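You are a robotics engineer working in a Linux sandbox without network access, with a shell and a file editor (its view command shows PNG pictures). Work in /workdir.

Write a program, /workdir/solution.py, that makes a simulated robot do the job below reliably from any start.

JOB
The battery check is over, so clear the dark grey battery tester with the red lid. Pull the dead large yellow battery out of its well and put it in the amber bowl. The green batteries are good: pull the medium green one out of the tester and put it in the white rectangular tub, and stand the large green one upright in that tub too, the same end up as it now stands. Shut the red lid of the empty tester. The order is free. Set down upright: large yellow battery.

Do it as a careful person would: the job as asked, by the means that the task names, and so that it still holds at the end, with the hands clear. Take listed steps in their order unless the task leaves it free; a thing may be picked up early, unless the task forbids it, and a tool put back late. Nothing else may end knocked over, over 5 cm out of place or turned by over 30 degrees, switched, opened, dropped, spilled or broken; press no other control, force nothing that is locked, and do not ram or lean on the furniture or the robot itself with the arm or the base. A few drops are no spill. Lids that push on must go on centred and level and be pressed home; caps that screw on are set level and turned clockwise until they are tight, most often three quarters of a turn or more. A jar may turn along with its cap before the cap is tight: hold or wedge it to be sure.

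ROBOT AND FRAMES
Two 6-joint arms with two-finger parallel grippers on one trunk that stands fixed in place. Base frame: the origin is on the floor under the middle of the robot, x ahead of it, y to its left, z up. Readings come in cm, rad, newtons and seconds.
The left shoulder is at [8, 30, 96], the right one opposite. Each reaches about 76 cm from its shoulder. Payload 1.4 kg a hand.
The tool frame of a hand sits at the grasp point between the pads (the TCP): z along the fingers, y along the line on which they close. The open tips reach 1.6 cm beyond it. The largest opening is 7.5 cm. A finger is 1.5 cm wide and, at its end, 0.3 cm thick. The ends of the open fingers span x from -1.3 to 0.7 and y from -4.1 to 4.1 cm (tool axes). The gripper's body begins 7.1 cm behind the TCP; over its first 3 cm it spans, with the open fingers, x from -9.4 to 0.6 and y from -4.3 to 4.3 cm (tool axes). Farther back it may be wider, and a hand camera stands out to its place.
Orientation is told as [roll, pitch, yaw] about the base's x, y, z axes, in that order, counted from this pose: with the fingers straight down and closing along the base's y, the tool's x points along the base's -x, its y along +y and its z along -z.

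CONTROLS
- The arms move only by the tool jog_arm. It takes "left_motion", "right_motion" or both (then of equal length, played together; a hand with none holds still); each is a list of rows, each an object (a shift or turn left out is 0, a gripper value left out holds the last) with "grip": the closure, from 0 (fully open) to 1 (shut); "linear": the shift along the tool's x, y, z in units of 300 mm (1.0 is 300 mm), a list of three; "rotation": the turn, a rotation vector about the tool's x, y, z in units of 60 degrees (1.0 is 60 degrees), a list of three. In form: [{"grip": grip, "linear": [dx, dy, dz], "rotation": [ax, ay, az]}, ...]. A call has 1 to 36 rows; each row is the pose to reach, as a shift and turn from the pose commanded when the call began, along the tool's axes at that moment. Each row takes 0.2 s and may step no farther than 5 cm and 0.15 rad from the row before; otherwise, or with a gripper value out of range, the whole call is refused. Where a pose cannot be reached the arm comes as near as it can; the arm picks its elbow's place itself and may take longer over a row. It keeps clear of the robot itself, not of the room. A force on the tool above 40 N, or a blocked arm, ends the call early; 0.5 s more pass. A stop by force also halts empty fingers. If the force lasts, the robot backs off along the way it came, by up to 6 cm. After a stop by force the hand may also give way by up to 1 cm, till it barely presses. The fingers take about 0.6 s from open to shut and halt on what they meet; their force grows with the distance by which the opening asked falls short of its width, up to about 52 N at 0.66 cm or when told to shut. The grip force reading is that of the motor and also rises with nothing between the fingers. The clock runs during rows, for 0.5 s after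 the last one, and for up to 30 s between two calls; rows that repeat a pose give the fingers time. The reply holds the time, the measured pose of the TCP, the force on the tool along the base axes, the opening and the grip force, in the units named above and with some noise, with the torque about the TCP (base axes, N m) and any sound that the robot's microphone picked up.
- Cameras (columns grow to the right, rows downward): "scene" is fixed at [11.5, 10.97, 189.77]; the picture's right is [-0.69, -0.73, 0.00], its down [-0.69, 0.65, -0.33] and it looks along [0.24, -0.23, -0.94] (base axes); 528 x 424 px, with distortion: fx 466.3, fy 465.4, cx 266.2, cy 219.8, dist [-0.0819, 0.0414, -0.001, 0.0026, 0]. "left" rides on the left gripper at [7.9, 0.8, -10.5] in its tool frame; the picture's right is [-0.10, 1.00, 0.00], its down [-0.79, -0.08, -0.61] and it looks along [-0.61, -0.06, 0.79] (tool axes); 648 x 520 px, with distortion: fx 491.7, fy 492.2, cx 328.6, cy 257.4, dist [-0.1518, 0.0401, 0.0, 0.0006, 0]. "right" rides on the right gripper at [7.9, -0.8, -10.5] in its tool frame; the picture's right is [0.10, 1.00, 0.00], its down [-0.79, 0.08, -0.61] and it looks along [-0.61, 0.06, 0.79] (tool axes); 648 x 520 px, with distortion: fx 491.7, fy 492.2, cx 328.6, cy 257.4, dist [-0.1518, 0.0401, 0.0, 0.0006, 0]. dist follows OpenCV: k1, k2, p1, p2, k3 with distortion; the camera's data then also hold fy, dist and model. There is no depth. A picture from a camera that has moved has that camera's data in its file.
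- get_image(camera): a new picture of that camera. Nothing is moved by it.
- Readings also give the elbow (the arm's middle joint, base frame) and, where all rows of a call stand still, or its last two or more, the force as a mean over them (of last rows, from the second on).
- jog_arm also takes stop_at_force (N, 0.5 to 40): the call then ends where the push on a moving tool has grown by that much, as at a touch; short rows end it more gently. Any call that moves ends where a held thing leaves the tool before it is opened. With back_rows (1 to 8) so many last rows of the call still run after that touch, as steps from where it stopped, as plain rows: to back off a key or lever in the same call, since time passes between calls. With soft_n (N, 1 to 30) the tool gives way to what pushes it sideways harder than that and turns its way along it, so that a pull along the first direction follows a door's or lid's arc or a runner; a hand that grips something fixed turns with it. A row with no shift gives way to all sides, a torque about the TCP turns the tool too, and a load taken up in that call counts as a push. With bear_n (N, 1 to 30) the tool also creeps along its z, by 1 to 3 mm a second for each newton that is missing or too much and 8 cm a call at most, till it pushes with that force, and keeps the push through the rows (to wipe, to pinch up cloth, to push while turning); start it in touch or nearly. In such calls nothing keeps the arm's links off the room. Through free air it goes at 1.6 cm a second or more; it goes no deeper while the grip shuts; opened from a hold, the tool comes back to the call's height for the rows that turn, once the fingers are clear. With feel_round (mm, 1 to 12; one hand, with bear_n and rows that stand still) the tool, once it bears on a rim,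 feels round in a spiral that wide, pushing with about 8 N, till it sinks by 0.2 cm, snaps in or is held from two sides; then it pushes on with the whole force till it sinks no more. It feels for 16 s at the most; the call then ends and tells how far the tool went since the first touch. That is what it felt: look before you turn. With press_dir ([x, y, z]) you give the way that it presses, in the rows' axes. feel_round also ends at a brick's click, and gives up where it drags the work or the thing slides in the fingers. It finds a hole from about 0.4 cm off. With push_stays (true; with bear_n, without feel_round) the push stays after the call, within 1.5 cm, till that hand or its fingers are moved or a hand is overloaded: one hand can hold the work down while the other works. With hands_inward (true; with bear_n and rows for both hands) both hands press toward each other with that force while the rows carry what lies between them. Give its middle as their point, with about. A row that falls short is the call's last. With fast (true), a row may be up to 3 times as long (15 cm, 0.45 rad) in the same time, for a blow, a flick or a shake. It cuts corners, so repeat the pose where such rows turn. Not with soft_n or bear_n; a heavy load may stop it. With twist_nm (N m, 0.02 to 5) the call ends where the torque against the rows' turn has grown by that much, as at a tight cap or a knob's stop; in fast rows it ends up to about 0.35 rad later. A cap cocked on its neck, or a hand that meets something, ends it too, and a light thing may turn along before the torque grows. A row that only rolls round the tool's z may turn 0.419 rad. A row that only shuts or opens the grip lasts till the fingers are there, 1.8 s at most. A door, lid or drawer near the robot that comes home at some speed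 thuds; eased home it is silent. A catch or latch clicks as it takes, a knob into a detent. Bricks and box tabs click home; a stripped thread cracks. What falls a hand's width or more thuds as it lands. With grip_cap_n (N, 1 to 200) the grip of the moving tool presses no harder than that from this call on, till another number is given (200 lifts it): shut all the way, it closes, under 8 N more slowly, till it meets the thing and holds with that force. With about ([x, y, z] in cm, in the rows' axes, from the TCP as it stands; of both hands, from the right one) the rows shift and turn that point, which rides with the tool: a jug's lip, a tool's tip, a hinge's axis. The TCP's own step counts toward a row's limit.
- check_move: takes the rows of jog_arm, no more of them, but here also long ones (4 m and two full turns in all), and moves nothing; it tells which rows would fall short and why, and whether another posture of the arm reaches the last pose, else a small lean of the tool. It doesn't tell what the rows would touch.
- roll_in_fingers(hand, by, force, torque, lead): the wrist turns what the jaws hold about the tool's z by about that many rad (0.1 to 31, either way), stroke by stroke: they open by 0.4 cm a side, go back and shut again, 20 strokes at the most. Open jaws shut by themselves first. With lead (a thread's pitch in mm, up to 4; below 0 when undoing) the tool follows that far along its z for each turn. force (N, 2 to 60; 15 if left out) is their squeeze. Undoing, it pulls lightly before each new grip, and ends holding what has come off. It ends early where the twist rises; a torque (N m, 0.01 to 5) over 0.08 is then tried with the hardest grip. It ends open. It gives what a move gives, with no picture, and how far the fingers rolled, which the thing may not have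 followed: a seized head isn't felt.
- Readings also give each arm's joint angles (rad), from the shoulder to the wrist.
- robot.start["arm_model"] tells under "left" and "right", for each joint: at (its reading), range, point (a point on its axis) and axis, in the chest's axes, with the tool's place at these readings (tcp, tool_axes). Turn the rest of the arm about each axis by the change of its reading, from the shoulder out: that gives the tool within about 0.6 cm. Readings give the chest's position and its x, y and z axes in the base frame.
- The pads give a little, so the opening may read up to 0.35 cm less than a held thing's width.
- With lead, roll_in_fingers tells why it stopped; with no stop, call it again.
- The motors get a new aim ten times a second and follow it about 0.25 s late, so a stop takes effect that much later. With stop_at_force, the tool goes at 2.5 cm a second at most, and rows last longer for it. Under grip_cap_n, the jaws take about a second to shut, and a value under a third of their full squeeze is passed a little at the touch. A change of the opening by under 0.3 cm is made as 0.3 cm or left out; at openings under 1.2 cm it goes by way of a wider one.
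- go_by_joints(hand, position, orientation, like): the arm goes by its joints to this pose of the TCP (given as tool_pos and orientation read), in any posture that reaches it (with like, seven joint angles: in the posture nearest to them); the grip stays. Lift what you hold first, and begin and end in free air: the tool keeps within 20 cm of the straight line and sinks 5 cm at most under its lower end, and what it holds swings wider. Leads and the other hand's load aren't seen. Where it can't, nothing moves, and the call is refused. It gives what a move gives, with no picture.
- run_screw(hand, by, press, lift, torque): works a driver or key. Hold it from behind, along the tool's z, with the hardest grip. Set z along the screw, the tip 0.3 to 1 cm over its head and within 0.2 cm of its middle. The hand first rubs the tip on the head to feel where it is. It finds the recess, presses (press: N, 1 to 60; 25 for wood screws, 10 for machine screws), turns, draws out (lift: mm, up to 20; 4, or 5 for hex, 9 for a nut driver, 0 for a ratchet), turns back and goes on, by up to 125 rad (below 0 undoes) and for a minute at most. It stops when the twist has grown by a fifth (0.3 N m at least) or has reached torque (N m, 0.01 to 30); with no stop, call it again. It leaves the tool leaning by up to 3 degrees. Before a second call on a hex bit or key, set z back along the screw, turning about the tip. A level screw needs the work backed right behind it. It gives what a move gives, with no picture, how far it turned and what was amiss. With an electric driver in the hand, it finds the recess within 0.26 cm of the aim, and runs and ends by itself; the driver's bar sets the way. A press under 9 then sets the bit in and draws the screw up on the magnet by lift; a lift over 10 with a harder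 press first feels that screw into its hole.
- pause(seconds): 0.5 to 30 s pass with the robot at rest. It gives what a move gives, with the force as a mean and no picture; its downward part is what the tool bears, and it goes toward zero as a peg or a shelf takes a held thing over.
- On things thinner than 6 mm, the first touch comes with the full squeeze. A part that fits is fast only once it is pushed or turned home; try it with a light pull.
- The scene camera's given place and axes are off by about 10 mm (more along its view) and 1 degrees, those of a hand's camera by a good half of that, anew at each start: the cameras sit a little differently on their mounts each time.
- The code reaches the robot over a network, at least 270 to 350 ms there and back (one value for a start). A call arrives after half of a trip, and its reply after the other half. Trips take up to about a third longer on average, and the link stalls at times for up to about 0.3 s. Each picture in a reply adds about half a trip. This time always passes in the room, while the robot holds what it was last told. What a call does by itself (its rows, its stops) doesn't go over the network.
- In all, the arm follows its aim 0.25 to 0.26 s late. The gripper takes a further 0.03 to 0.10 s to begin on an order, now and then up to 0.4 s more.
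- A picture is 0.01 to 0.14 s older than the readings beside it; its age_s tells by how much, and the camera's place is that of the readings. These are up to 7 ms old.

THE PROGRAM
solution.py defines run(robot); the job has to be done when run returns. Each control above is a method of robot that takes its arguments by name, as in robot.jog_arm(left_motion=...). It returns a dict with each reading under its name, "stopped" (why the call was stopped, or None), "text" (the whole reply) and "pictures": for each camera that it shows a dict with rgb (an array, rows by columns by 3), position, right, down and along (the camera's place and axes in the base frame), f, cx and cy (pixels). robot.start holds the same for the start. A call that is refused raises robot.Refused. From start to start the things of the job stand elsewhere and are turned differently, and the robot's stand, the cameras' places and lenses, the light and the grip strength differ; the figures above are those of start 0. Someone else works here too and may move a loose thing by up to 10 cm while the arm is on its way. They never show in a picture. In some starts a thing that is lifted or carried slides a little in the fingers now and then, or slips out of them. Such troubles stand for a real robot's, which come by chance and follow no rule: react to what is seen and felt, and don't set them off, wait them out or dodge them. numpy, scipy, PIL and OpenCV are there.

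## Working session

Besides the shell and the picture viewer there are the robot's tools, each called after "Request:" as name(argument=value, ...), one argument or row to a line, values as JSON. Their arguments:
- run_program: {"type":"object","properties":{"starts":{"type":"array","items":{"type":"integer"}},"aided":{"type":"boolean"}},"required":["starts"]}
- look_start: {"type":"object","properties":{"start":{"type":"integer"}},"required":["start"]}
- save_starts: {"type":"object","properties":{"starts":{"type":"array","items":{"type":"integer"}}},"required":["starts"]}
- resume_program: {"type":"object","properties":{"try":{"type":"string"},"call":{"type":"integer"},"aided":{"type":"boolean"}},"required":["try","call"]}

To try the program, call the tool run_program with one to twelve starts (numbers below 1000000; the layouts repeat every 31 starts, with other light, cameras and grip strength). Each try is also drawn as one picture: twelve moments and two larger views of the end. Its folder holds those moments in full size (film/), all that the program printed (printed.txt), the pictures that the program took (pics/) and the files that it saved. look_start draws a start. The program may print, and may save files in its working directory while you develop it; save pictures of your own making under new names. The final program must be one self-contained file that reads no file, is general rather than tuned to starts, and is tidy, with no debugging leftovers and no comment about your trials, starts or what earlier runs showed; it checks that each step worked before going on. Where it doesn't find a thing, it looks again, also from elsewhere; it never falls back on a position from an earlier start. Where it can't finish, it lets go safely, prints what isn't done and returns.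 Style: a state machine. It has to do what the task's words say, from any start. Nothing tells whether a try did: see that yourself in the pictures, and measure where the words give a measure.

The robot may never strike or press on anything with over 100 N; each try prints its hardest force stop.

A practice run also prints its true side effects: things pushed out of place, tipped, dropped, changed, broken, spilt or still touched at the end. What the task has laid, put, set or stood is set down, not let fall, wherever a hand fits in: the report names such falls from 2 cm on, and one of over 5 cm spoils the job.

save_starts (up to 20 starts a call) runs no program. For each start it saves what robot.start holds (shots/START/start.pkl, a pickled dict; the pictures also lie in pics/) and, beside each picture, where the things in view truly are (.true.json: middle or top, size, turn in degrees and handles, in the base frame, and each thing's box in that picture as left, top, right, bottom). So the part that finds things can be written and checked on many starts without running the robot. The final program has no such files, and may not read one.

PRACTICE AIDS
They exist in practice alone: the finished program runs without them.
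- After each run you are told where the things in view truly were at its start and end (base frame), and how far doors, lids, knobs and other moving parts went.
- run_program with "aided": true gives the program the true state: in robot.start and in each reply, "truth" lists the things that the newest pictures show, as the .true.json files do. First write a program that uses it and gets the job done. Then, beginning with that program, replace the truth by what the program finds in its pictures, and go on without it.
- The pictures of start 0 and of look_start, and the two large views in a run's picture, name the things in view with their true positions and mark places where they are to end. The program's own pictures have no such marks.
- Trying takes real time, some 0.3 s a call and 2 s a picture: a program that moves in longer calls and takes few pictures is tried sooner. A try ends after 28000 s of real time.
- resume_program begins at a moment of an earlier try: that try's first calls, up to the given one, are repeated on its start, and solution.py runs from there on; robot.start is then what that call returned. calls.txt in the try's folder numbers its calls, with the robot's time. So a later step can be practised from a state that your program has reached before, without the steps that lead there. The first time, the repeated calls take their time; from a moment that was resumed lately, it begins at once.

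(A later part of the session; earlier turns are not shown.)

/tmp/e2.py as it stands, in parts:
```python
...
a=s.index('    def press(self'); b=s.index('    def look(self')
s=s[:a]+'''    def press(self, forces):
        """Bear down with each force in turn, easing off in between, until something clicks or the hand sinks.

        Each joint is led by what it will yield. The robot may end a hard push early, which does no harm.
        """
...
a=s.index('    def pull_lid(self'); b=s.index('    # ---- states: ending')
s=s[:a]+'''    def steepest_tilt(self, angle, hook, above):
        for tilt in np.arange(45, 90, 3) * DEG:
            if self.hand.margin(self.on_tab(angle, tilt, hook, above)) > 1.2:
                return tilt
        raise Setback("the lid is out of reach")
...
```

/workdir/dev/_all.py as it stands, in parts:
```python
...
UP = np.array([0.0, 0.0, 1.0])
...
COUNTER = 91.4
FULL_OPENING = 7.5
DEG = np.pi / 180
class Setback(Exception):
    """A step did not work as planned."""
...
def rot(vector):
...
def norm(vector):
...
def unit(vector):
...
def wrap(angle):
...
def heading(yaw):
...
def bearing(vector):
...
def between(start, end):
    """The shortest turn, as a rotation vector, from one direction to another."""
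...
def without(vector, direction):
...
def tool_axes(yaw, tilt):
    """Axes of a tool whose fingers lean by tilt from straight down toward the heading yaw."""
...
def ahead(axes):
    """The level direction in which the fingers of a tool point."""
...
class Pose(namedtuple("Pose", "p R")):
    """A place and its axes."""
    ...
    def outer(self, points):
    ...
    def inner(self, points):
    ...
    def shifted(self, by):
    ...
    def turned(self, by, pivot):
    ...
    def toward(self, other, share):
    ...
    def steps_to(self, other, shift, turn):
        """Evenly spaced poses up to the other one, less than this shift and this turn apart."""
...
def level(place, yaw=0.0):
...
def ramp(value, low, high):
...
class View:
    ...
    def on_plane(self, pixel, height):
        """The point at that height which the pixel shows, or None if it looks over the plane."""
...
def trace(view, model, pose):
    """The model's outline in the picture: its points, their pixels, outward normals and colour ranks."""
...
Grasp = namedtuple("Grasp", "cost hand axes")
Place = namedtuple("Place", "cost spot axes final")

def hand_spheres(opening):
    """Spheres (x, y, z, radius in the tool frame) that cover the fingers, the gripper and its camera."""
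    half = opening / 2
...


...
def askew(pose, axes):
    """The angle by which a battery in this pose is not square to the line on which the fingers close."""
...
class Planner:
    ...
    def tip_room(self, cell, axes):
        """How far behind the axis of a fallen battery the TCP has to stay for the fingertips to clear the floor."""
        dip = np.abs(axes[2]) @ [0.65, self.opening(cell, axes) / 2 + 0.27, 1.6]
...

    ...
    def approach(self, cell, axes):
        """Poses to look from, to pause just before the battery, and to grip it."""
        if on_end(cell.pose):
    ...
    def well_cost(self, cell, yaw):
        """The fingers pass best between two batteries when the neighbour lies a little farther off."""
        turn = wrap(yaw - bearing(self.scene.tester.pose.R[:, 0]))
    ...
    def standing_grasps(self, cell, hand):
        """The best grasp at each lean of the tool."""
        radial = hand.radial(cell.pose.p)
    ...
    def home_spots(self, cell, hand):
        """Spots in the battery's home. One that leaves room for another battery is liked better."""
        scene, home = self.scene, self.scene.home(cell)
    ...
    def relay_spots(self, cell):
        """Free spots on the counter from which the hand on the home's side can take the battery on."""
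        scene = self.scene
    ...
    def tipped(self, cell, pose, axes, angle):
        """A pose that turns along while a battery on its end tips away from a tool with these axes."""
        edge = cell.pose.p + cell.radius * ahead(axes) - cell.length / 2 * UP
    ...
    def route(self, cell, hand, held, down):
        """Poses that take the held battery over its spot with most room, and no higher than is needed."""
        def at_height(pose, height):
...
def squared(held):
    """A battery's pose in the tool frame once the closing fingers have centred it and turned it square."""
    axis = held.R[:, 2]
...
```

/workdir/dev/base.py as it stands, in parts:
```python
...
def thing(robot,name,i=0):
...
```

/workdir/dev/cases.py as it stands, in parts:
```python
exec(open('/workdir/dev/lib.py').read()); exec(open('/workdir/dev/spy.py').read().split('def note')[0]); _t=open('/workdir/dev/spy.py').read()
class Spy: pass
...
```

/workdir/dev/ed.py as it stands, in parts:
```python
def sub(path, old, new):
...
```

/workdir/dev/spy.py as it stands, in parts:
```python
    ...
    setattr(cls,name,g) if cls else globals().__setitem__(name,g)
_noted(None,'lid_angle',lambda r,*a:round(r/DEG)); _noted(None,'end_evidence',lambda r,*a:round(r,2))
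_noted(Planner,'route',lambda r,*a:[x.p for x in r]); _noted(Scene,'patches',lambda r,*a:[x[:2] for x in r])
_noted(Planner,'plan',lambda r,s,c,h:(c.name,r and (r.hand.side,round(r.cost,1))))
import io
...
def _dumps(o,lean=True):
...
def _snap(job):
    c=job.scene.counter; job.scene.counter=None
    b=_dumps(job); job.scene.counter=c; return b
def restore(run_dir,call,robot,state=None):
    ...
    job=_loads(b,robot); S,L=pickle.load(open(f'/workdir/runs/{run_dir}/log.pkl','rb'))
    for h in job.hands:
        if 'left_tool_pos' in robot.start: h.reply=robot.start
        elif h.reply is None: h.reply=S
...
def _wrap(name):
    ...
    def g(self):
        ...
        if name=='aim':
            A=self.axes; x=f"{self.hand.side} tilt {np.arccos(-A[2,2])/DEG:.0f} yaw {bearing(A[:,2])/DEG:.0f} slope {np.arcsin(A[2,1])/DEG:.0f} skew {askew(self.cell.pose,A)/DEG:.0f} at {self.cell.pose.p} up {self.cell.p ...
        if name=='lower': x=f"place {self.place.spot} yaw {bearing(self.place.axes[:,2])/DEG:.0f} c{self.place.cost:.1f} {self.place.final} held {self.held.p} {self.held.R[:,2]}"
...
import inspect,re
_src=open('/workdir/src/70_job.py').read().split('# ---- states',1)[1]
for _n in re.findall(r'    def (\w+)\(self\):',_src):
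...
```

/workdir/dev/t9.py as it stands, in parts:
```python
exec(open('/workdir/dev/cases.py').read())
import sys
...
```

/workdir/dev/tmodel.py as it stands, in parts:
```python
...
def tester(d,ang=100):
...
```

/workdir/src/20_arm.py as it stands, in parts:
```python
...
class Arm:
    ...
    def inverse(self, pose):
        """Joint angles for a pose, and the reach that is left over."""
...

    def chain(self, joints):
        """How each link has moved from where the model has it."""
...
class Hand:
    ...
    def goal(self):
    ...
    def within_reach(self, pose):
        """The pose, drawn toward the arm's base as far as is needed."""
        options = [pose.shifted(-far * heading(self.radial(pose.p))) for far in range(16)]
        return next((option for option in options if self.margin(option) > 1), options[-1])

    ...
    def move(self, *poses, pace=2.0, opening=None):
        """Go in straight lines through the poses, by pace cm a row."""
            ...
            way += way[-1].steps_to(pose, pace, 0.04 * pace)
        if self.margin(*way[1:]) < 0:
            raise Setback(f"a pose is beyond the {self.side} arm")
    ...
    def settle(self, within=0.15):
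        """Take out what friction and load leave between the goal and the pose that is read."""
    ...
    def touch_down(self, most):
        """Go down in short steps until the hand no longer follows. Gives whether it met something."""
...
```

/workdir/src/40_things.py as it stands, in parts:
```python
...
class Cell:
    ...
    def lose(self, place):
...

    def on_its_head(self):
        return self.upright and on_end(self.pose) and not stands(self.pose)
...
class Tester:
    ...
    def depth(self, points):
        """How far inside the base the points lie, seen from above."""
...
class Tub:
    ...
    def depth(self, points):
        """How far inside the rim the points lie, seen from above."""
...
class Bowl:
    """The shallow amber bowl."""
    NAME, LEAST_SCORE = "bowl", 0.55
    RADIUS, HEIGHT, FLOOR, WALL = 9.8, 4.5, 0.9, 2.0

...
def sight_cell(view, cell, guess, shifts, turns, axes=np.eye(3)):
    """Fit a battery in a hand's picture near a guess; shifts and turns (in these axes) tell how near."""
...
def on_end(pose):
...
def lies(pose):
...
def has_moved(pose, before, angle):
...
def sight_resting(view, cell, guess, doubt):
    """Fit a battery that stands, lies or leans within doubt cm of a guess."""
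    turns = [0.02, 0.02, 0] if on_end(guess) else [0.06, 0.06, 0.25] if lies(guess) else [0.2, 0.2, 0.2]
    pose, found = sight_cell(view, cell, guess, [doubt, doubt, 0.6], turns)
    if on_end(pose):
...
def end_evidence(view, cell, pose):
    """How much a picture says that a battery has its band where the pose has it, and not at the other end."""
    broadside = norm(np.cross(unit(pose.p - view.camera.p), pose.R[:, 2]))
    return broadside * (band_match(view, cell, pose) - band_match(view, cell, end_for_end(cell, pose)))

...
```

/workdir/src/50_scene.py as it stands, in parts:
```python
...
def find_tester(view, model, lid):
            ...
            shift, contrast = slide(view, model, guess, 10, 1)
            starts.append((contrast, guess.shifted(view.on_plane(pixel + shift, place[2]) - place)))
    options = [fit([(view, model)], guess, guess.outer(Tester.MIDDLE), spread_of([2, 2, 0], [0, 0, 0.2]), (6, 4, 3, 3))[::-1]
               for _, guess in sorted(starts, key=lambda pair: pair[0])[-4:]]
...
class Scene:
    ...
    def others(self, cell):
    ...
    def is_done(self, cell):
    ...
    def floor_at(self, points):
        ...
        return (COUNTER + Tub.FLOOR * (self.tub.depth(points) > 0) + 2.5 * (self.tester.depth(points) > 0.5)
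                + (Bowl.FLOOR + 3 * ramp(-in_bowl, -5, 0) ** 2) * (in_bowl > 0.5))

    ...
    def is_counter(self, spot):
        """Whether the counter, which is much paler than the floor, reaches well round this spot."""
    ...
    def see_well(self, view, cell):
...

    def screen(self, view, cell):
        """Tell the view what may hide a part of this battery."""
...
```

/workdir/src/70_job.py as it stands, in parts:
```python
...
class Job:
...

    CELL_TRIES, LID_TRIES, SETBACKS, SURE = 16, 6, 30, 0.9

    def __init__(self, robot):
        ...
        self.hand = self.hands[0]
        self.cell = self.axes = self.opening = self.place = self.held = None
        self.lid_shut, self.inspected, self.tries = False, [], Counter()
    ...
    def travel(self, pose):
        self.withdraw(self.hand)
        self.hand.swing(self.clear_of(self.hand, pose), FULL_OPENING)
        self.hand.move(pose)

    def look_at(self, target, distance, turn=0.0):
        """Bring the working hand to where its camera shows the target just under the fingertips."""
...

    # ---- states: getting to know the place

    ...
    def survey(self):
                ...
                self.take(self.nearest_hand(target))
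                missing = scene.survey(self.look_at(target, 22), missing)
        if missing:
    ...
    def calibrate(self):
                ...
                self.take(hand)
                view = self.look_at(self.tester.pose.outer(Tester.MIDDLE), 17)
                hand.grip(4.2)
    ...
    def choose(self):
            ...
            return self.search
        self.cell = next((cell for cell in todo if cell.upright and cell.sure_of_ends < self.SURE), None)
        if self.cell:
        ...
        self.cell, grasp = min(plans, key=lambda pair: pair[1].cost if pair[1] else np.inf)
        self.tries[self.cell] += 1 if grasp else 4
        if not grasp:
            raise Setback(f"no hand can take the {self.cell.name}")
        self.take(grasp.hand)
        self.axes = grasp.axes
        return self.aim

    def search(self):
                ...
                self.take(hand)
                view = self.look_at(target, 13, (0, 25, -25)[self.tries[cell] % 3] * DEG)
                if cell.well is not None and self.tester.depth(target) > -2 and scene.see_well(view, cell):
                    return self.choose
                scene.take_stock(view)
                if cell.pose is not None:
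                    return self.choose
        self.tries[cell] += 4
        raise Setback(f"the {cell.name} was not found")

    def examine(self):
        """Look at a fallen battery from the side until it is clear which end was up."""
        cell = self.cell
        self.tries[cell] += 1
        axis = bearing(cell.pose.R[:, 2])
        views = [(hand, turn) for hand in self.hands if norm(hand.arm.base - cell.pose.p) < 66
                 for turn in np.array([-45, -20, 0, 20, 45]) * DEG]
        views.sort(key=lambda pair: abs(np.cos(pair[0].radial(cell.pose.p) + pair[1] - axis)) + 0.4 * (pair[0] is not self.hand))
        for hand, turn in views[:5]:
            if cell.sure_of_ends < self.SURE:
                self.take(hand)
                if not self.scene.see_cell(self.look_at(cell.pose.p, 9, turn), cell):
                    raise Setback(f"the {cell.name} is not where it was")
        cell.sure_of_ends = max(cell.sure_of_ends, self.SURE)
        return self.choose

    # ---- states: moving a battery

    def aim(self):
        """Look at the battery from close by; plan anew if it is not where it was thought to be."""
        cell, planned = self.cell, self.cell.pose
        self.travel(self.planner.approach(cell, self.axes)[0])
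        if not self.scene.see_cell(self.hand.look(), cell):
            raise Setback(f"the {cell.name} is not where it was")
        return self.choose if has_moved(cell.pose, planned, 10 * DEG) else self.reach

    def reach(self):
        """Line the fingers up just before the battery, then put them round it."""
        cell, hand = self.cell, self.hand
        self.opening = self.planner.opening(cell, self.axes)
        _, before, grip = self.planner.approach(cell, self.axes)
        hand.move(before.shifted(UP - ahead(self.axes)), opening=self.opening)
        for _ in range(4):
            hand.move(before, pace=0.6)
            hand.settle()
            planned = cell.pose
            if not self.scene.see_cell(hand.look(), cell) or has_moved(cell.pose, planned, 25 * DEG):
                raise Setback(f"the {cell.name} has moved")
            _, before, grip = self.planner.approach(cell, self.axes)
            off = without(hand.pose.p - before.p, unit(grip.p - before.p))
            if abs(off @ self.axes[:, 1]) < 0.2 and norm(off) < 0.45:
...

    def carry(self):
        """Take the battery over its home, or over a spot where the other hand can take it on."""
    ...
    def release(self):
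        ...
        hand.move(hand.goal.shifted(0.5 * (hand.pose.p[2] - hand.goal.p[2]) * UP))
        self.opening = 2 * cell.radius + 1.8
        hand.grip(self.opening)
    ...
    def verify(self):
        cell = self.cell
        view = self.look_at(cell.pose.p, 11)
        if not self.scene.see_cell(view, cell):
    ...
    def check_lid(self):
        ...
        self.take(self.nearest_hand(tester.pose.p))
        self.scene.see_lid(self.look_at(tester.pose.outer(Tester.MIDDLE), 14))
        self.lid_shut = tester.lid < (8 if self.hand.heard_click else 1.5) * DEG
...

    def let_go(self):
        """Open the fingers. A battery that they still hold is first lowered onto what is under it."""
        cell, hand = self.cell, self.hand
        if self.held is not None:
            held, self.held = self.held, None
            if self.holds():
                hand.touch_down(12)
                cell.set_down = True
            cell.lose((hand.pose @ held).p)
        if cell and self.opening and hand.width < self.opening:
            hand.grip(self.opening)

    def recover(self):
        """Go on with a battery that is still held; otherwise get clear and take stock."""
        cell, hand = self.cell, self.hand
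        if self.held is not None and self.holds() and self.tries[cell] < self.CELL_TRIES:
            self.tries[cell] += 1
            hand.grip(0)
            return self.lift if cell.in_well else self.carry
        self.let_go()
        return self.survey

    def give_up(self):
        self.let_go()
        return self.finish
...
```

```bash
cd /workdir && cp -r src dev/src_v1 && cat > src/60_plan.py <<'E'
# ---------------------------------------------------------------- planning

Grasp = namedtuple("Grasp", "cost hand axes kind opening push", defaults=[None])
Place = namedtuple("Place", "cost spot axes final")


def hand_spheres(opening):
    """Spheres (x, y, z, radius in the tool frame) that cover the fingers, the gripper and its camera."""
    half = opening / 2
    finger = np.array([[0.2, half + 0.1, 1.3, 0.4], [0.1, half + 0.3, -1, 0.6], [-1.5, half + 0.3, -1, 0.6],
                       [-0.3, half + 0.8, -3, 1.0], [-0.6, half + 1.2, -5, 1.3], [-4, half + 1.2, -5, 1.3],
                       [-1.4, 3, -9, 2.1], [-7.4, 3, -9, 2.1]])
    return np.vstack([finger, finger * [1, -1, 1, 1], [[8.6, 0, -11.4, 2.2], [4, 0, -11.5, 1.2]]])


def attitudes():
    """Axes of a tool that works on a fallen battery straight ahead of its arm, each with its cost."""
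    angles = product(np.arange(10, 61, 5) * DEG, np.arange(-60, 61, 15) * DEG, np.arange(-90, 91, 15) * DEG)
    return [(0.6 * abs(turn) + 0.3 * abs(roll) + 2 * abs(tilt - 35 * DEG), tool_axes(turn, tilt) @ rot(roll * UP))
            for tilt, turn, roll in angles]


def cheapest(options):
    return min(options, key=lambda option: option.cost)


def gripped(held, kind):
    """A battery's pose in the tool frame once the closing fingers have centred it and turned it square."""
    axis = held.R[:, 2]
    square = axis * ([0, 1, 0] if kind == "ends" else [1, 0, 1])
    return Pose(held.p * [1, 0, 1], rot(between(axis, square)) @ held.R)


class Planner:
    """Chooses a grasp, the spot where the battery is set down, and the way there.

    A battery on its end is taken by its "top". A fallen one is taken by a "pivot" near its band, round which it
    swings upright; by its "side" or its "ends", to be laid down; or a fingertip has to "rake" it off a wall first.
    """

    TILTS = np.arange(30, 69, 2.5) * DEG
    TURNS = np.array([0, -10, 10, -20, 20, -30, 30, -40, 40]) * DEG
    DEPTH, SHORT, PIVOT, PAD, RAKE = 1.5, 0.3, 2.1, 0.85, 4.5
    CARRY_HEIGHT = 6.2

    def __init__(self, hands, scene):
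        self.hands, self.scene = hands, scene
        self.attitudes, self.tried = attitudes(), []

    def rooms(self, hand, stops, cell, held=None):
        """The room that the arm, with the battery if it is held, has at each (pose, opening)."""
        points = []
        for pose, opening in stops:
            spheres = hand_spheres(opening)
            if held:
                spheres = np.vstack([spheres, np.c_[held.outer(cell.rims), np.zeros(len(cell.rims))]])
            points.append(np.vstack([pose.outer(spheres[:, :3]), hand.arm.forearm(pose)]))
        points, forearm = np.array(points), (0, len(points[0]) - len(spheres))
        over_floor = points[..., 2] - self.scene.floor_at(points) + np.pad(2 * (spheres[:, 2] > -4), forearm)
        radii = np.pad(spheres[:, 3], forearm, constant_values=3.5)
        return (np.minimum(self.scene.room(points, cell), over_floor) - radii).min(1)

    def cost(self, hand, stops, cell):
        margin = hand.margin(*[pose for pose, _ in stops])
        if margin < 0.4:
            return np.inf
        room = self.rooms(hand, stops, cell).min()
        return 0.5 * max(0, 2.5 - margin) + 2 * max(0, 1 - room) + 10 * max(0, -room)

    # ---- taking hold

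    def tip_room(self, cell, grasp):
        """How far behind the axis of a fallen battery the TCP has to stay for the fingertips to clear the floor."""
        dip = np.abs(grasp.axes[2]) @ [0.65, grasp.opening / 2 + 0.27, 1.6]
        height = cell.height(cell.pose) + (grasp.kind == "pivot") * self.PIVOT * cell.pose.R[2, 2]
        return max(self.PAD, (dip + 0.25 - height) / -grasp.axes[2, 2])

    def approach(self, cell, grasp):
        """Poses to look from, to pause just before the battery, and to grip it."""
        axes, middle = grasp.axes, cell.pose.p
        if grasp.kind == "top":
            grip = Pose(middle + (cell.length / 2 - self.DEPTH) * UP - self.SHORT * ahead(axes), axes)
            walled = max(self.scene.tub.depth(middle), self.scene.bowl.depth(middle)) > 0
            before = grip.shifted(2 * walled * UP - 3.6 * ahead(axes))
        elif grasp.kind == "rake":
            tip = middle - (cell.radius - 0.8) * grasp.push + (cell.radius - 1 + 0.65 * abs(axes[2, 0])) * UP
            grip = Pose(tip - 1.6 * axes[:, 2], axes)
            before = grip.shifted(3 * UP)
        else:
            point = cell.pose.outer((grasp.kind == "pivot") * self.PIVOT * UP)
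            grip = Pose(point - self.tip_room(cell, grasp) * axes[:, 2], axes)
            before = grip.shifted(without(2 * UP, axes[:, 1]) - 2.5 * axes[:, 2])
        if cell.in_well:
            return grip.shifted(6 * UP - 7 * ahead(axes)), before, grip
        tilt = np.arccos(-axes[2, 2])
        axes = rot(np.clip(tilt - 42 * DEG, 0, 12 * DEG) * np.cross(UP, ahead(axes))) @ axes
        look = Pose(middle - axes @ [-2.5, 0, 11.5], axes)
        return look.shifted(max(0, COUNTER + 9 - look.p[2]) * UP), before, grip

    def rate(self, cell, grasp):
        """The grasp with the cost of its reach and room added. Nothing else may come between the closing fingers."""
        if grasp.cost == np.inf:
            return grasp
        look, before, grip = self.approach(cell, grasp)
        if grasp.kind == "rake":
            stops = [(look, 0)] + [(pose.shifted(far * grasp.push), 0)
                                   for pose in (before, grip) for far in (1.5, self.RAKE)]
        else:
            shut = cell.span(grasp.kind)
            stops = [(pose, grasp.opening) for pose in (look, before, before.toward(grip, 0.5), grip)]
            stops += [(grip, (grasp.opening + shut) / 2), (grip.shifted((3 if grasp.kind == "top" else 5) * UP), shut)]
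        return grasp._replace(cost=grasp.cost + self.cost(grasp.hand, stops, cell))

    def well_cost(self, cell, yaw):
        """The fingers pass best between two batteries when the neighbour lies a little farther off."""
        turn = wrap(yaw - bearing(self.scene.tester.pose.R[:, 0]))
        for other in self.scene.others(cell):
            if other.in_well:
                away = turn * np.sign(other.well[1] - cell.well[1]) / DEG
                return (away - 8) ** 2 / 400 if -16 < away < 30 else np.inf
        return (turn / DEG) ** 2 / 1500 if abs(turn) < 36 * DEG else np.inf

    def standing_grasps(self, cell, hand):
        """The best grasp at each lean of the tool."""
        radial = hand.radial(cell.pose.p)
        crowded = cell.in_well or self.scene.room(cell.pose.outer(cell.rims[2::3]), cell).min() < 1.5
        opening = 2 * cell.radius + (0.8 if crowded else 2.6)
        costs = [0.8 * abs(turn) + (self.well_cost(cell, radial + turn) if cell.in_well else 0) for turn in self.TURNS]
        return [cheapest(self.rate(cell, Grasp(cost + abs(tilt - 45 * DEG), hand, tool_axes(radial + turn, tilt),
                                               "top", opening))
                         for turn, cost in zip(self.TURNS, costs)) for tilt in self.TILTS]

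    def fallen_grasps(self, cell, hand):
        """All ways to take or rake a fallen battery, not yet rated."""
        axis, facing = cell.pose.R[:, 2], rot(hand.radial(cell.pose.p) * UP)
        pushes = [side * unit(np.cross(UP, axis)) for side in (-1, 1)]
        crampings = [2 * max(0, 2.5 - self.scene.room(cell.pose.outer(cell.rims) + 3 * push, cell).min())
                     for push in pushes]
        grasps, rakes = [], []
        for cost, axes in self.attitudes:
            axes = facing @ axes
            skew, slope = np.arcsin(min(1, abs(axis @ axes[:, 1]))), abs(axes[2, 1])
            if slope < 0.01:
                rakes += [Grasp(8 + cost + cramping, hand, axes, "rake", 0, push)
                          for push, cramping in zip(pushes, crampings)]
            cost += (6 if lies(cell.pose) else 1) * slope ** 2
            if skew > 78 * DEG:
                cost += 1 + 4 * cell.upright + 30 * np.cos(skew) ** 2
                grasps.append(Grasp(cost, hand, axes, "ends", FULL_OPENING))
            for dislike, gap in ((0, 1.6), (1.5, 0.9)) if skew < 28 * DEG else ():
                side = Grasp(cost + dislike + 8 * skew ** 2, hand, axes, "side",
                             (2 * cell.radius + 2 * np.sin(skew)) / np.cos(skew) + gap)
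                grasps.append(side._replace(cost=side.cost + 4 * cell.upright))
                grasps += [side._replace(kind="pivot")] * bool(cell.upright and skew < 14 * DEG)
        return rakes + [grasp for grasp in grasps if self.tip_room(cell, grasp) < 1.25]

    def tipped(self, cell, pose, axes, angle):
        """A pose that turns along while a battery on its end tips away from a tool with these axes."""
        edge = cell.pose.p + cell.radius * ahead(axes) - cell.length / 2 * UP
        return pose.turned(angle * np.cross(UP, ahead(axes)), edge)

    def with_sequel(self, cell, grasp):
        """A grasp by the top with the cost of what comes after it added."""
        if cell.on_its_head():
            room = self.scene.room(self.tipped(cell, cell.pose, grasp.axes, 90 * DEG).outer(cell.rims), cell).min()
            return grasp._replace(cost=grasp.cost + 2 * max(0, 3 - room))
        held = gripped(self.approach(cell, grasp)[2].inverse() @ cell.pose, grasp.kind)
        return grasp._replace(cost=grasp.cost + self.best_place(cell, grasp.hand, held, grasp.axes).cost)

    def plan(self, cell, present):
        """The cheapest grasp, or None. The present hand is liked better, and what has failed here before less."""
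        failed = [grasp for place, grasp in self.tried if norm(place - cell.pose.p) < 1.5]

        def dislike(grasp):
            alike = [1 + 2 * (np.trace(old.axes.T @ grasp.axes) > 2.95) for old in failed if old.kind == grasp.kind]
            return sum(alike) + 0.4 * (grasp.hand is not present)

        options, complete = ((self.standing_grasps, self.with_sequel) if on_end(cell.pose)
                             else (self.fallen_grasps, self.rate))
        grasps = [grasp._replace(cost=grasp.cost + dislike(grasp)) for hand in self.hands
                  for grasp in options(cell, hand)]
        best = Grasp(30, None, None, None, None)
        for grasp in sorted(grasps, key=lambda grasp: grasp.cost):
            if grasp.cost < best.cost:
                best = cheapest([best, complete(cell, grasp)])
        return best if best.hand else None

    # ---- setting down

    def stance(self, cell, held, spot, axes):
        """The tool's pose in which the held battery rests on the spot; one that is nearly on end is stood straight."""
        axis = axes @ held.R[:, 2]
        if abs(axis[2]) > 0.7:
            axes = rot(between(axis, axis[2] * UP)) @ axes
        return Pose(spot + cell.height(Pose(spot, axes @ held.R)) * UP - axes @ held.p, axes)

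    def place_cost(self, cell, hand, held, spot, axes):
        down, opening = self.stance(cell, held, spot, axes), cell.release_opening(held)
        return self.cost(hand, [(down, opening), (down.shifted(5.5 * UP), opening)], cell)

    def place(self, cell, hand, held, ways, spots, best):
        """Improve on the best place with (cost, axes) of a tool straight ahead of its arm, and with these spots."""
        ways = sorted(ways, key=lambda way: way[0])
        for spot in sorted(spots, key=lambda spot: spot.cost):
            facing = rot(hand.radial(spot.spot) * UP)
            for cost, axes in ways:
                if spot.cost + cost < best.cost:
                    cost += spot.cost + self.place_cost(cell, hand, held, spot.spot, facing @ axes)
                    best = cheapest([best, spot._replace(cost=cost, axes=facing @ axes)])
        return best

    def elbow_room(self, cell, spot):
        gaps = [norm((other.pose.p - spot)[:2]) for other in self.scene.others(cell)]
        return max(0, 7.5 - min(gaps, default=9)) ** 2 / 2

    def home_spots(self, cell, hand):
        """Spots in the battery's home. One that leaves room for another battery is liked better."""
        scene, home = self.scene, self.scene.home(cell)
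        shared = any(other.home == cell.home and not scene.is_done(other) for other in scene.cells if other is not cell)
        spots = []
        for spot in home.spots():
            off = home.pose.inner(spot)
            cost = 0.6 * max(0, 6 - home.depth(spot)) + 0.05 * norm(off[:2]) + self.elbow_room(cell, spot)
            if shared:
                cost += max(0, 4 - abs(off[0])) - 0.08 * (spot - home.pose.p) @ heading(hand.radial(spot)) + 0.5
            spots.append(Place(cost, spot, None, True))
        return spots

    def relay_spots(self, cell):
        """Free spots on the counter from which the hand on the home's side can take the battery on."""
        scene = self.scene
        base = min((hand.arm.base for hand in self.hands), key=lambda base: norm(base - scene.home(cell).pose.p))
        spots = []
        for x, y in product(range(-21, 0, 3), range(-18, 19, 3)):
            spot = np.r_[scene.tester.pose.p[:2] + [x, y], COUNTER]
            room = -max(thing.depth(spot) for thing in (scene.tub, scene.bowl, scene.tester))
            if room > 3.5 and scene.is_counter(spot):
                cost = 3 + 0.4 * max(0, 7 - room) + 0.3 * max(0, norm((spot - base)[:2]) - 54)
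                spots.append(Place(cost + self.elbow_room(cell, spot), spot, None, False))
        return spots

    def ways_down(self, cell, held, axes):
        """The ways to stand the held battery, and to lay it: pointing at the arm, if it is still to be stood up."""
        axis, ways = axes @ held.R[:, 2], []
        rise = axis[2] if cell.upright else abs(axis[2])
        if rise > 0.3:
            axes = rot(between(axis, axis[2] * UP)) @ axes
            ways += [(0.8 * abs(turn), rot((turn - bearing(axes[:, 2])) * UP) @ axes)
                     for turn in np.array([0, -20, 20, -40, 40]) * DEG]
        for cost, axes in self.attitudes if rise < 0.9 else ():
            _, across, slope = axes @ held.R[:, 2]
            if abs(slope) < 0.3:
                ways.append((cost + 12 * slope ** 2 + 4 * axes[2, 1] ** 2 + cell.upright * (6 + 8 * across ** 2), axes))
        return ways

    def best_place(self, cell, hand, held, axes):
        ways = self.ways_down(cell, held, axes)
        best = self.place(cell, hand, held, ways, self.home_spots(cell, hand), Place(30, None, None, False))
        return best if best.cost < 3 else self.place(cell, hand, held, ways, self.relay_spots(cell), best)

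    # ---- carrying

    def route(self, cell, hand, held, down):
        """Poses that take the held battery over its spot with most room, and no higher than is needed."""
        def at_height(pose, height):
            return pose.shifted((COUNTER + height - (pose @ held).outer(cell.rims)[:, 2].min()) * UP)

        start, routes = hand.goal, []
        for rise, (back, bow) in product((0, 2.5, 5, 9), ((0, 0), (4, 0), (0, 6), (4, 6), (4, 12))):
            first = at_height(start.shifted(-back * ahead(start.R)), self.CARRY_HEIGHT + rise)
            last = at_height(down, self.CARRY_HEIGHT + rise)
            middle = first.toward(last, 0.5)
            middle = hand.within_reach(middle.shifted(-bow * heading(hand.radial(middle.p))))
            way = [first, middle, last, at_height(down, self.CARRY_HEIGHT)]
            poses = [first] + [pose for a, b in zip(way, way[1:]) for pose in a.steps_to(b, 1.5, 0.3)][:-1]
            rooms = self.rooms(hand, [(pose, hand.width) for pose in poses], cell, held)
            cost = 0.5 * rise + 0.1 * (back + bow) + (np.maximum(0, 1.5 - rooms) ** 2).sum()
            routes.append((cost + 10 * max(0, -hand.margin(*poses)), way))
        return min(routes, key=lambda route: route[0])[1]
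E
cat > /tmp/e.py <<'E'
import sys; sys.path.insert(0,'/workdir/dev')
from ed import sub
A='20_arm.py'; T='40_things.py'; S='50_scene.py'; J='70_job.py'
sub(A,'''    def chain(self, joints):''','''    def forearm(self, pose):
        """Points from the elbow to the wrist."""
        swing, lift, bend = self.angles(pose)[0][:3]
        elbow = np.r_[self.base[:2], self.shoulder[1]] + self.shoulder[0] * heading(swing)
        elbow += self.links[0] * (np.cos(lift) * heading(swing) + np.sin(lift) * UP)
        joint = elbow + self.links[1] * (np.cos(lift - bend) * heading(swing) + np.sin(lift - bend) * UP)
        return np.vstack([np.linspace(elbow, joint, 7), pose.outer(self.wrist)])

    def chain(self, joints):''')
sub(A,'''        return next((option for option in options if self.margin(option) > 1), options[-1])''','''        return max(options, key=lambda option: min(1, self.margin(option)))''')
sub(A,'''        if self.margin(*way[1:]) < 0:''','''        if self.margin(way[-1]) < 0 or self.margin(*way[1:]) < -2:''')
sub(T,'''    def on_its_head(self):''','''    def span(self, kind):
        """How far apart the fingers stay in this kind of grasp."""
        return self.length if kind == "ends" else 2 * self.radius

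    def release_opening(self, held):
        return FULL_OPENING if abs(held.R[1, 2]) > 0.7 else 2 * self.radius + 1.8

    def on_its_head(self):''')
sub(T,'9.8, 4.5, 0.9, 2.0','9.8, 4.5, 0.7, 2.5')
sub(T,'''    pose, found = sight_cell(view, cell, guess, [doubt, doubt, 0.6], turns)''','''    pose, found = sight_cell(view, cell, guess, [doubt, doubt, 0.35 if lies(guess) else 0.6], turns)''')
sub(T,'''    broadside = norm(np.cross(unit(pose.p - view.camera.p), pose.R[:, 2]))
''','''    broadside = ramp(norm(np.cross(unit(pose.p - view.camera.p), pose.R[:, 2])), 0.7, 0.93)
''')
sub(S,'** 2) * (in_bowl > 0.5))','** 2) * (in_bowl > Bowl.WALL))')
sub(S,'''            starts.append((contrast, guess.shifted(view.on_plane(pixel + shift, place[2]) - place)))
''','''            shifted = view.on_plane(pixel + shift, place[2])
            starts.append((contrast, guess if shifted is None else guess.shifted(shifted - place)))
''')
sub(S,'''    def screen(self, view, cell):''','''    def check_well(self, view, cell):
        """Look whether a lost battery has gone back into its well."""
        seat = level(self.see_tester(view).outer(cell.well))
        self.screen(view, cell)
        pose, found = sight_resting(view, cell, seat, 1)
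        if found > 0.5 and norm(pose.p - seat.p) < 0.7 and end_evidence(view, cell, seat) >= 0:
            cell.in_well, cell.pose, cell.sure_of_ends = True, seat, np.inf

    def screen(self, view, cell):''')
s=open('/workdir/src/'+J).read()
def cut(a,b,new):
    global s
    i=s.index(a); j=s.index(b,i); s=s[:i]+new+s[j:]
def rep(a,b):
    global s
    assert s.count(a)==1,(a,s.count(a)); s=s.replace(a,b)
rep('= 16, 6, 30, 0.9','= 30, 6, 40, 0.9')
rep('self.cell = self.axes = self.opening = self.place = self.held = None','self.cell = self.grasp = self.opening = self.place = self.held = None')
rep('''        self.hand.swing(self.clear_of(self.hand, pose), FULL_OPENING)
        self.hand.move(pose)
''','''        self.hand.swing(self.clear_of(self.hand, pose), FULL_OPENING)
        self.hand.swing(pose, pace=2.0)
''')
cut('    def look_at(','    # ---- states: getting','''    def look_at(self, target, least_tilt, turn=0.0):
        """Bring the working hand to where its camera shows the target under the fingertips, as steeply as asked."""
        hand = self.hand
        self.withdraw(hand)
        for share, tilt in product((1, 0.7, 0.4, 0), np.arange(least_tilt, 56 * DEG, 2 * DEG)):
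            axes = tool_axes(hand.radial(target) + share * turn, tilt)
            eye = (COUNTER + 15.5) * UP + axes @ hand.told_mount.p
            far = (eye[2] - target[2]) * np.tan(tilt + 20 * DEG + 6 * DEG * ramp(tilt, 25 * DEG, 40 * DEG))
            pose = Pose((target - eye - far * ahead(axes)) * [1, 1, 0] + (COUNTER + 15.5) * UP, axes)
            if hand.margin(pose) > 1 and (self.tester.pose is None or self.tester.depth(pose.p) < -3):
                hand.swing(pose, FULL_OPENING)
                return hand.look()
        raise Setback("there is no pose to look from")

    def holds(self):
        return -0.55 < self.hand.width - self.cell.span(self.grasp.kind) < (0.4 if self.grasp.kind == "ends" else 0.13)

    def shut(self, force=200):
        """Close the fingers. They are opened a little and closed again while the battery sticks askew."""
        hand = self.hand
        hand.grip(0, force)
        for _ in range(3):
            if not self.holds() and self.cell.span(self.grasp.kind) < hand.width < FULL_OPENING - 0.5:
                hand.grip(hand.width + 0.4)
                hand.grip(0, force)
        if not self.holds():
            raise Setback(f"the fingers did not close on the {self.cell.name} alone")

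    def pinch(self):
        """Loosen the grip until the battery can turn between the pads but is still held."""
        hand = self.hand
        opening = hand.width - 0.01
        for _ in range(12):
            hand.grip(opening + 0.5)
            hand.grip(opening)
            squeeze = hand.squeeze
            hand.grip(opening)
            squeeze = (squeeze + hand.squeeze) / 2
            if 1.4 < squeeze < 3.1:
                break
            opening += np.clip((squeeze - 2.2) / 130, -0.02, 0.04) - 0.01 * (squeeze < 1.4)

    def see_held(self, *swings):
        """Update how the battery sits in the fingers. It may have swung round the pads by one of these angles."""
        if not self.holds():
            raise Setback(f"the {self.cell.name} is not in the fingers")
        view = self.hand.look()
        guesses = [view.tool @ self.held.turned([0, swing, 0], Planner.PAD * UP) for swing in swings or [0]]
        pose, found = max((sight_cell(view, self.cell, guess, [0.7, 0.2, 0.7], [0.04, 0.15, 0.04], view.tool.R)
                           for guess in guesses), key=lambda pair: pair[1])
        if found > 0.45:
            self.held = view.tool.inverse() @ pose

''')
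rep('self.look_at(target, 22)','self.look_at(target, 42 * DEG)')
rep('Tester.MIDDLE), 17)','Tester.MIDDLE), 40 * DEG)')
rep('Tester.MIDDLE), 14)','Tester.MIDDLE), 37 * DEG)')
s=s.replace('self.look_at(cell.pose.p, 11)','self.look_at(cell.pose.p, 32 * DEG)')
rep('if cell.upright and cell.sure_of_ends < self.SURE), None)','if cell.sure_of_ends < self.SURE), None)')
rep('''        self.take(grasp.hand)
        self.axes = grasp.axes
''','''        self.take(grasp.hand)
        self.grasp = grasp
''')
rep('self.tries[self.cell] += 1 if grasp else 4','self.tries[self.cell] += 1 if grasp else 8')
rep('''                view = self.look_at(target, 13, (0, 25, -25)[self.tries[cell] % 3] * DEG)
                if cell.well is not None and self.tester.depth(target) > -2 and scene.see_well(view, cell):
                    return self.choose
''','''                view = self.look_at(target, 20 * DEG, (0, 25, -25)[self.tries[cell] % 3] * DEG)
                if cell.well is not None and self.tester.depth(target) > -2:
                    scene.check_well(view, cell)
''')
rep('self.tries[cell] += 4','self.tries[cell] += 8')
cut('    def examine(','    def carry(','''    def examine(self):
        """Look at a battery that was lost from the side, until it is clear which end is which."""
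        cell = self.cell
        axis, tilt = cell.pose.R[:, 2], (45 if on_end(cell.pose) else 10) * DEG
        views = [(hand, turn) for hand in self.hands for turn in np.array([-45, -20, 0, 20, 45]) * DEG
                 if hand is self.hand or norm(hand.arm.base - cell.pose.p) < 66]
        views.sort(key=lambda view: abs(heading(view[0].radial(cell.pose.p) + view[1]) @ axis)
                   + 0.4 * (view[0] is not self.hand) + 0.1 * abs(view[1]))
        for hand, turn in views[:5]:
            if cell.sure_of_ends < self.SURE:
                self.take(hand)
                if not self.scene.see_cell(self.look_at(cell.pose.p, tilt, turn), cell):
                    raise Setback(f"the {cell.name} is not where it was")
        cell.sure_of_ends = max(cell.sure_of_ends, self.SURE)
        return self.choose

    # ---- states: moving a battery

    def aim(self):
        """Look at the battery from close by; plan anew if it is not where it was thought to be."""
        cell, planned = self.cell, self.cell.pose
        self.planner.tried.append((planned.p, self.grasp))
        self.travel(self.planner.approach(cell, self.grasp)[0])
        if not self.scene.see_cell(self.hand.look(), cell):
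            raise Setback(f"the {cell.name} is not where it was")
        if has_moved(cell.pose, planned, 10 * DEG):
            self.planner.tried.pop()
            return self.choose
        return self.reach

    def reach(self):
        """Line the fingers up just before the battery, then put them round it."""
        cell, hand, grasp = self.cell, self.hand, self.grasp
        self.opening = grasp.opening
        _, before, grip = self.planner.approach(cell, grasp)
        hand.move(before.shifted(UP - ahead(grasp.axes)), opening=self.opening)
        for _ in range(4):
            hand.move(before, pace=0.6)
            hand.settle()
            planned = cell.pose
            if not self.scene.see_cell(hand.look(), cell) or has_moved(cell.pose, planned, 25 * DEG):
                raise Setback(f"the {cell.name} has moved")
            _, before, grip = self.planner.approach(cell, grasp)
            off = without(hand.pose.p - before.p, unit(grip.p - before.p))
            if abs(off @ grasp.axes[:, 1]) < 0.2 and norm(off) < 0.45:
                break
        hand.move(grip, pace=0.5)
        if grasp.kind == "rake":
            return self.rake
        hand.settle(0.25)
        return self.tip_over if cell.on_its_head() else self.close

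    def rake(self):
        """Roll a fallen battery out into the open with the fingertips."""
        cell, hand, push = self.cell, self.hand, Planner.RAKE * self.grasp.push
        place = cell.pose.p
        cell.lose(place + push / 2)
        hand.move(hand.goal.shifted(push), pace=0.3)
        return self.survey

    def tip_over(self):
        """Ease a battery that stands on its head over onto its side, from where it can be swung upright."""
        cell, hand, start = self.cell, self.hand, self.hand.goal
        self.shut(15)
        self.pinch()
        hand.move(*[Pose(self.planner.tipped(cell, start, start.R, angle).p, start.R)
                    for angle in np.arange(10, 61, 10) * DEG], pace=0.5)
        hand.grip(self.opening)
        cell.pose = self.planner.tipped(cell, cell.pose, start.R, 90 * DEG)
        return self.verify

    def close(self):
        cell, pivot = self.cell, self.grasp.kind == "pivot"
        held = gripped(self.hand.pose.inverse() @ cell.pose, self.grasp.kind)
        self.shut(15 if pivot else 200)
        self.held, cell.set_down, self.inspected = held, False, []
        return self.hang if pivot else self.lift

    def lift(self):
        cell, hand = self.cell, self.hand
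        hand.move(hand.goal.shifted(3 * UP), pace=0.5)
        hand.settle(0.4)
        self.see_held()
        cell.in_well = False
        return self.carry

    def hang(self):
        """Lift a fallen battery by its top in a pinch so light that it swings upright."""
        cell, hand = self.cell, self.hand
        self.pinch()
        with suppress(Setback):
            hand.move(hand.goal.shifted(5.5 * UP), pace=0.5)
            pivot = hand.goal.outer(Planner.PAD * UP)
            cell.pose = level(pivot - Planner.PIVOT * UP)
            grasp = cheapest(self.planner.standing_grasps(cell, hand))
            if grasp.cost < 10:
                hand.move(Pose(pivot - Planner.PAD * grasp.axes[:, 2], grasp.axes), pace=1.0)
        hand.grip(0)
        to_hang = between(self.held.R[:, 2] * [1, 0, 1], hand.pose.R[2] * [1, 0, 1])[1]
        self.see_held(*np.linspace(0, to_hang + np.sign(to_hang) * 20 * DEG, 7))
        return self.carry

''')
rep('self.opening = 2 * cell.radius + 1.8','self.opening = cell.release_opening(self.held)')
cut('    def let_go(','    def give_up(','''    def let_go(self):
        """Open the fingers. A battery that they still hold is first lowered onto what is under it."""
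        cell, hand = self.cell, self.hand
        if self.held is not None:
            if self.holds():
                hand.touch_down(20)
                cell.set_down = True
            cell.lose((hand.pose @ self.held).p)
            self.held = None
        if cell and self.opening and hand.width < self.opening:
            hand.grip(self.opening)

    def recover(self):
        """Go on with a battery that is still held; otherwise get clear and take stock."""
        cell, hand = self.cell, self.hand
        if self.held is not None:
            hand.grip(0)
            self.tries[cell] += 2
            if self.holds() and self.tries[cell] < self.CELL_TRIES:
                return self.lift
        self.let_go()
        return self.survey

''')
open('/workdir/src/'+J,'w').write(s)
E
python3 /tmp/e.py && python3 - <<'E'
s=open('/workdir/dev/spy.py').read()
s=s.replace("""A=self.axes; x=f"{self.hand.side} tilt""","""A=self.grasp.axes; x=f"{self.grasp.kind} o{self.grasp.opening:.1f} {self.hand.side} tilt""").replace("skew {askew(self.cell.pose,A)/DEG:.0f}","skew {np.arcsin(abs(self.cell.pose.R[:,2]@A[:,1]))/DEG:.0f}")
s=s.replace("r and (r.hand.side,round(r.cost,1))","r and (r.hand.side,r.kind,round(float(r.cost),1))").replace("lambda r,*a:round(r,2))","lambda r,*a:round(float(r),2))")
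s=s.replace("    c=job.scene.counter; job.scene.counter=None\n    b=_dumps(job); job.scene.counter=c; return b","    c=job.scene.counter; job.scene.counter=None; a=job.planner.attitudes; job.planner.attitudes=None\n    b=_dumps(job); job.scene.counter=c; job.planner.attitudes=a; return b")
s=s.replace("    for h in job.hands:\n        if 'left_tool_pos'","    job.planner.attitudes=attitudes(); job.planner.__dict__.setdefault('tried',[]); job.__dict__.setdefault('grasp',Grasp(0,job.hand,None,'top',5))\n    for h in job.hands:\n        if 'left_tool_pos'")
open('/workdir/dev/spy.py','w').write(s)
E
./mk.sh dev/drop.py; sed -n '/def look_at/,/raise/p' src/70_job.py | head -3; cat dev/t9.py | head; ls shots | head -30 | tr '\n' ' '
```

```text
2052 solution.py
    def look_at(self, target, least_tilt, turn=0.0):
        """Bring the working hand to where its camera shows the target under the fingertips, as steeply as asked."""
        hand = self.hand
exec(open('/workdir/dev/cases.py').read())
import sys
for d,c,v,cell,T,tilt in cases(sys.argv[1:]):
    if norm(c['tool'].p-c['pose'].p)<4: continue
    P=c['pose']; ray=T-v.camera.p; e=P.p-T
    print(d[4:],c['n'],c['side'][0],cell.name[0]+cell.colour[0],f"dist {norm(ray):.0f} range {100*(norm(P.p-v.camera.p)/norm(ray)-1):+.0f}% err {e} f={c['found']:.2f} share {colour_share(v,cell.model,P,0):.2f}")
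0 1 10 11 12 13 14 15 16 17 18 19 2 3 4 5 6 7 8 9 
```

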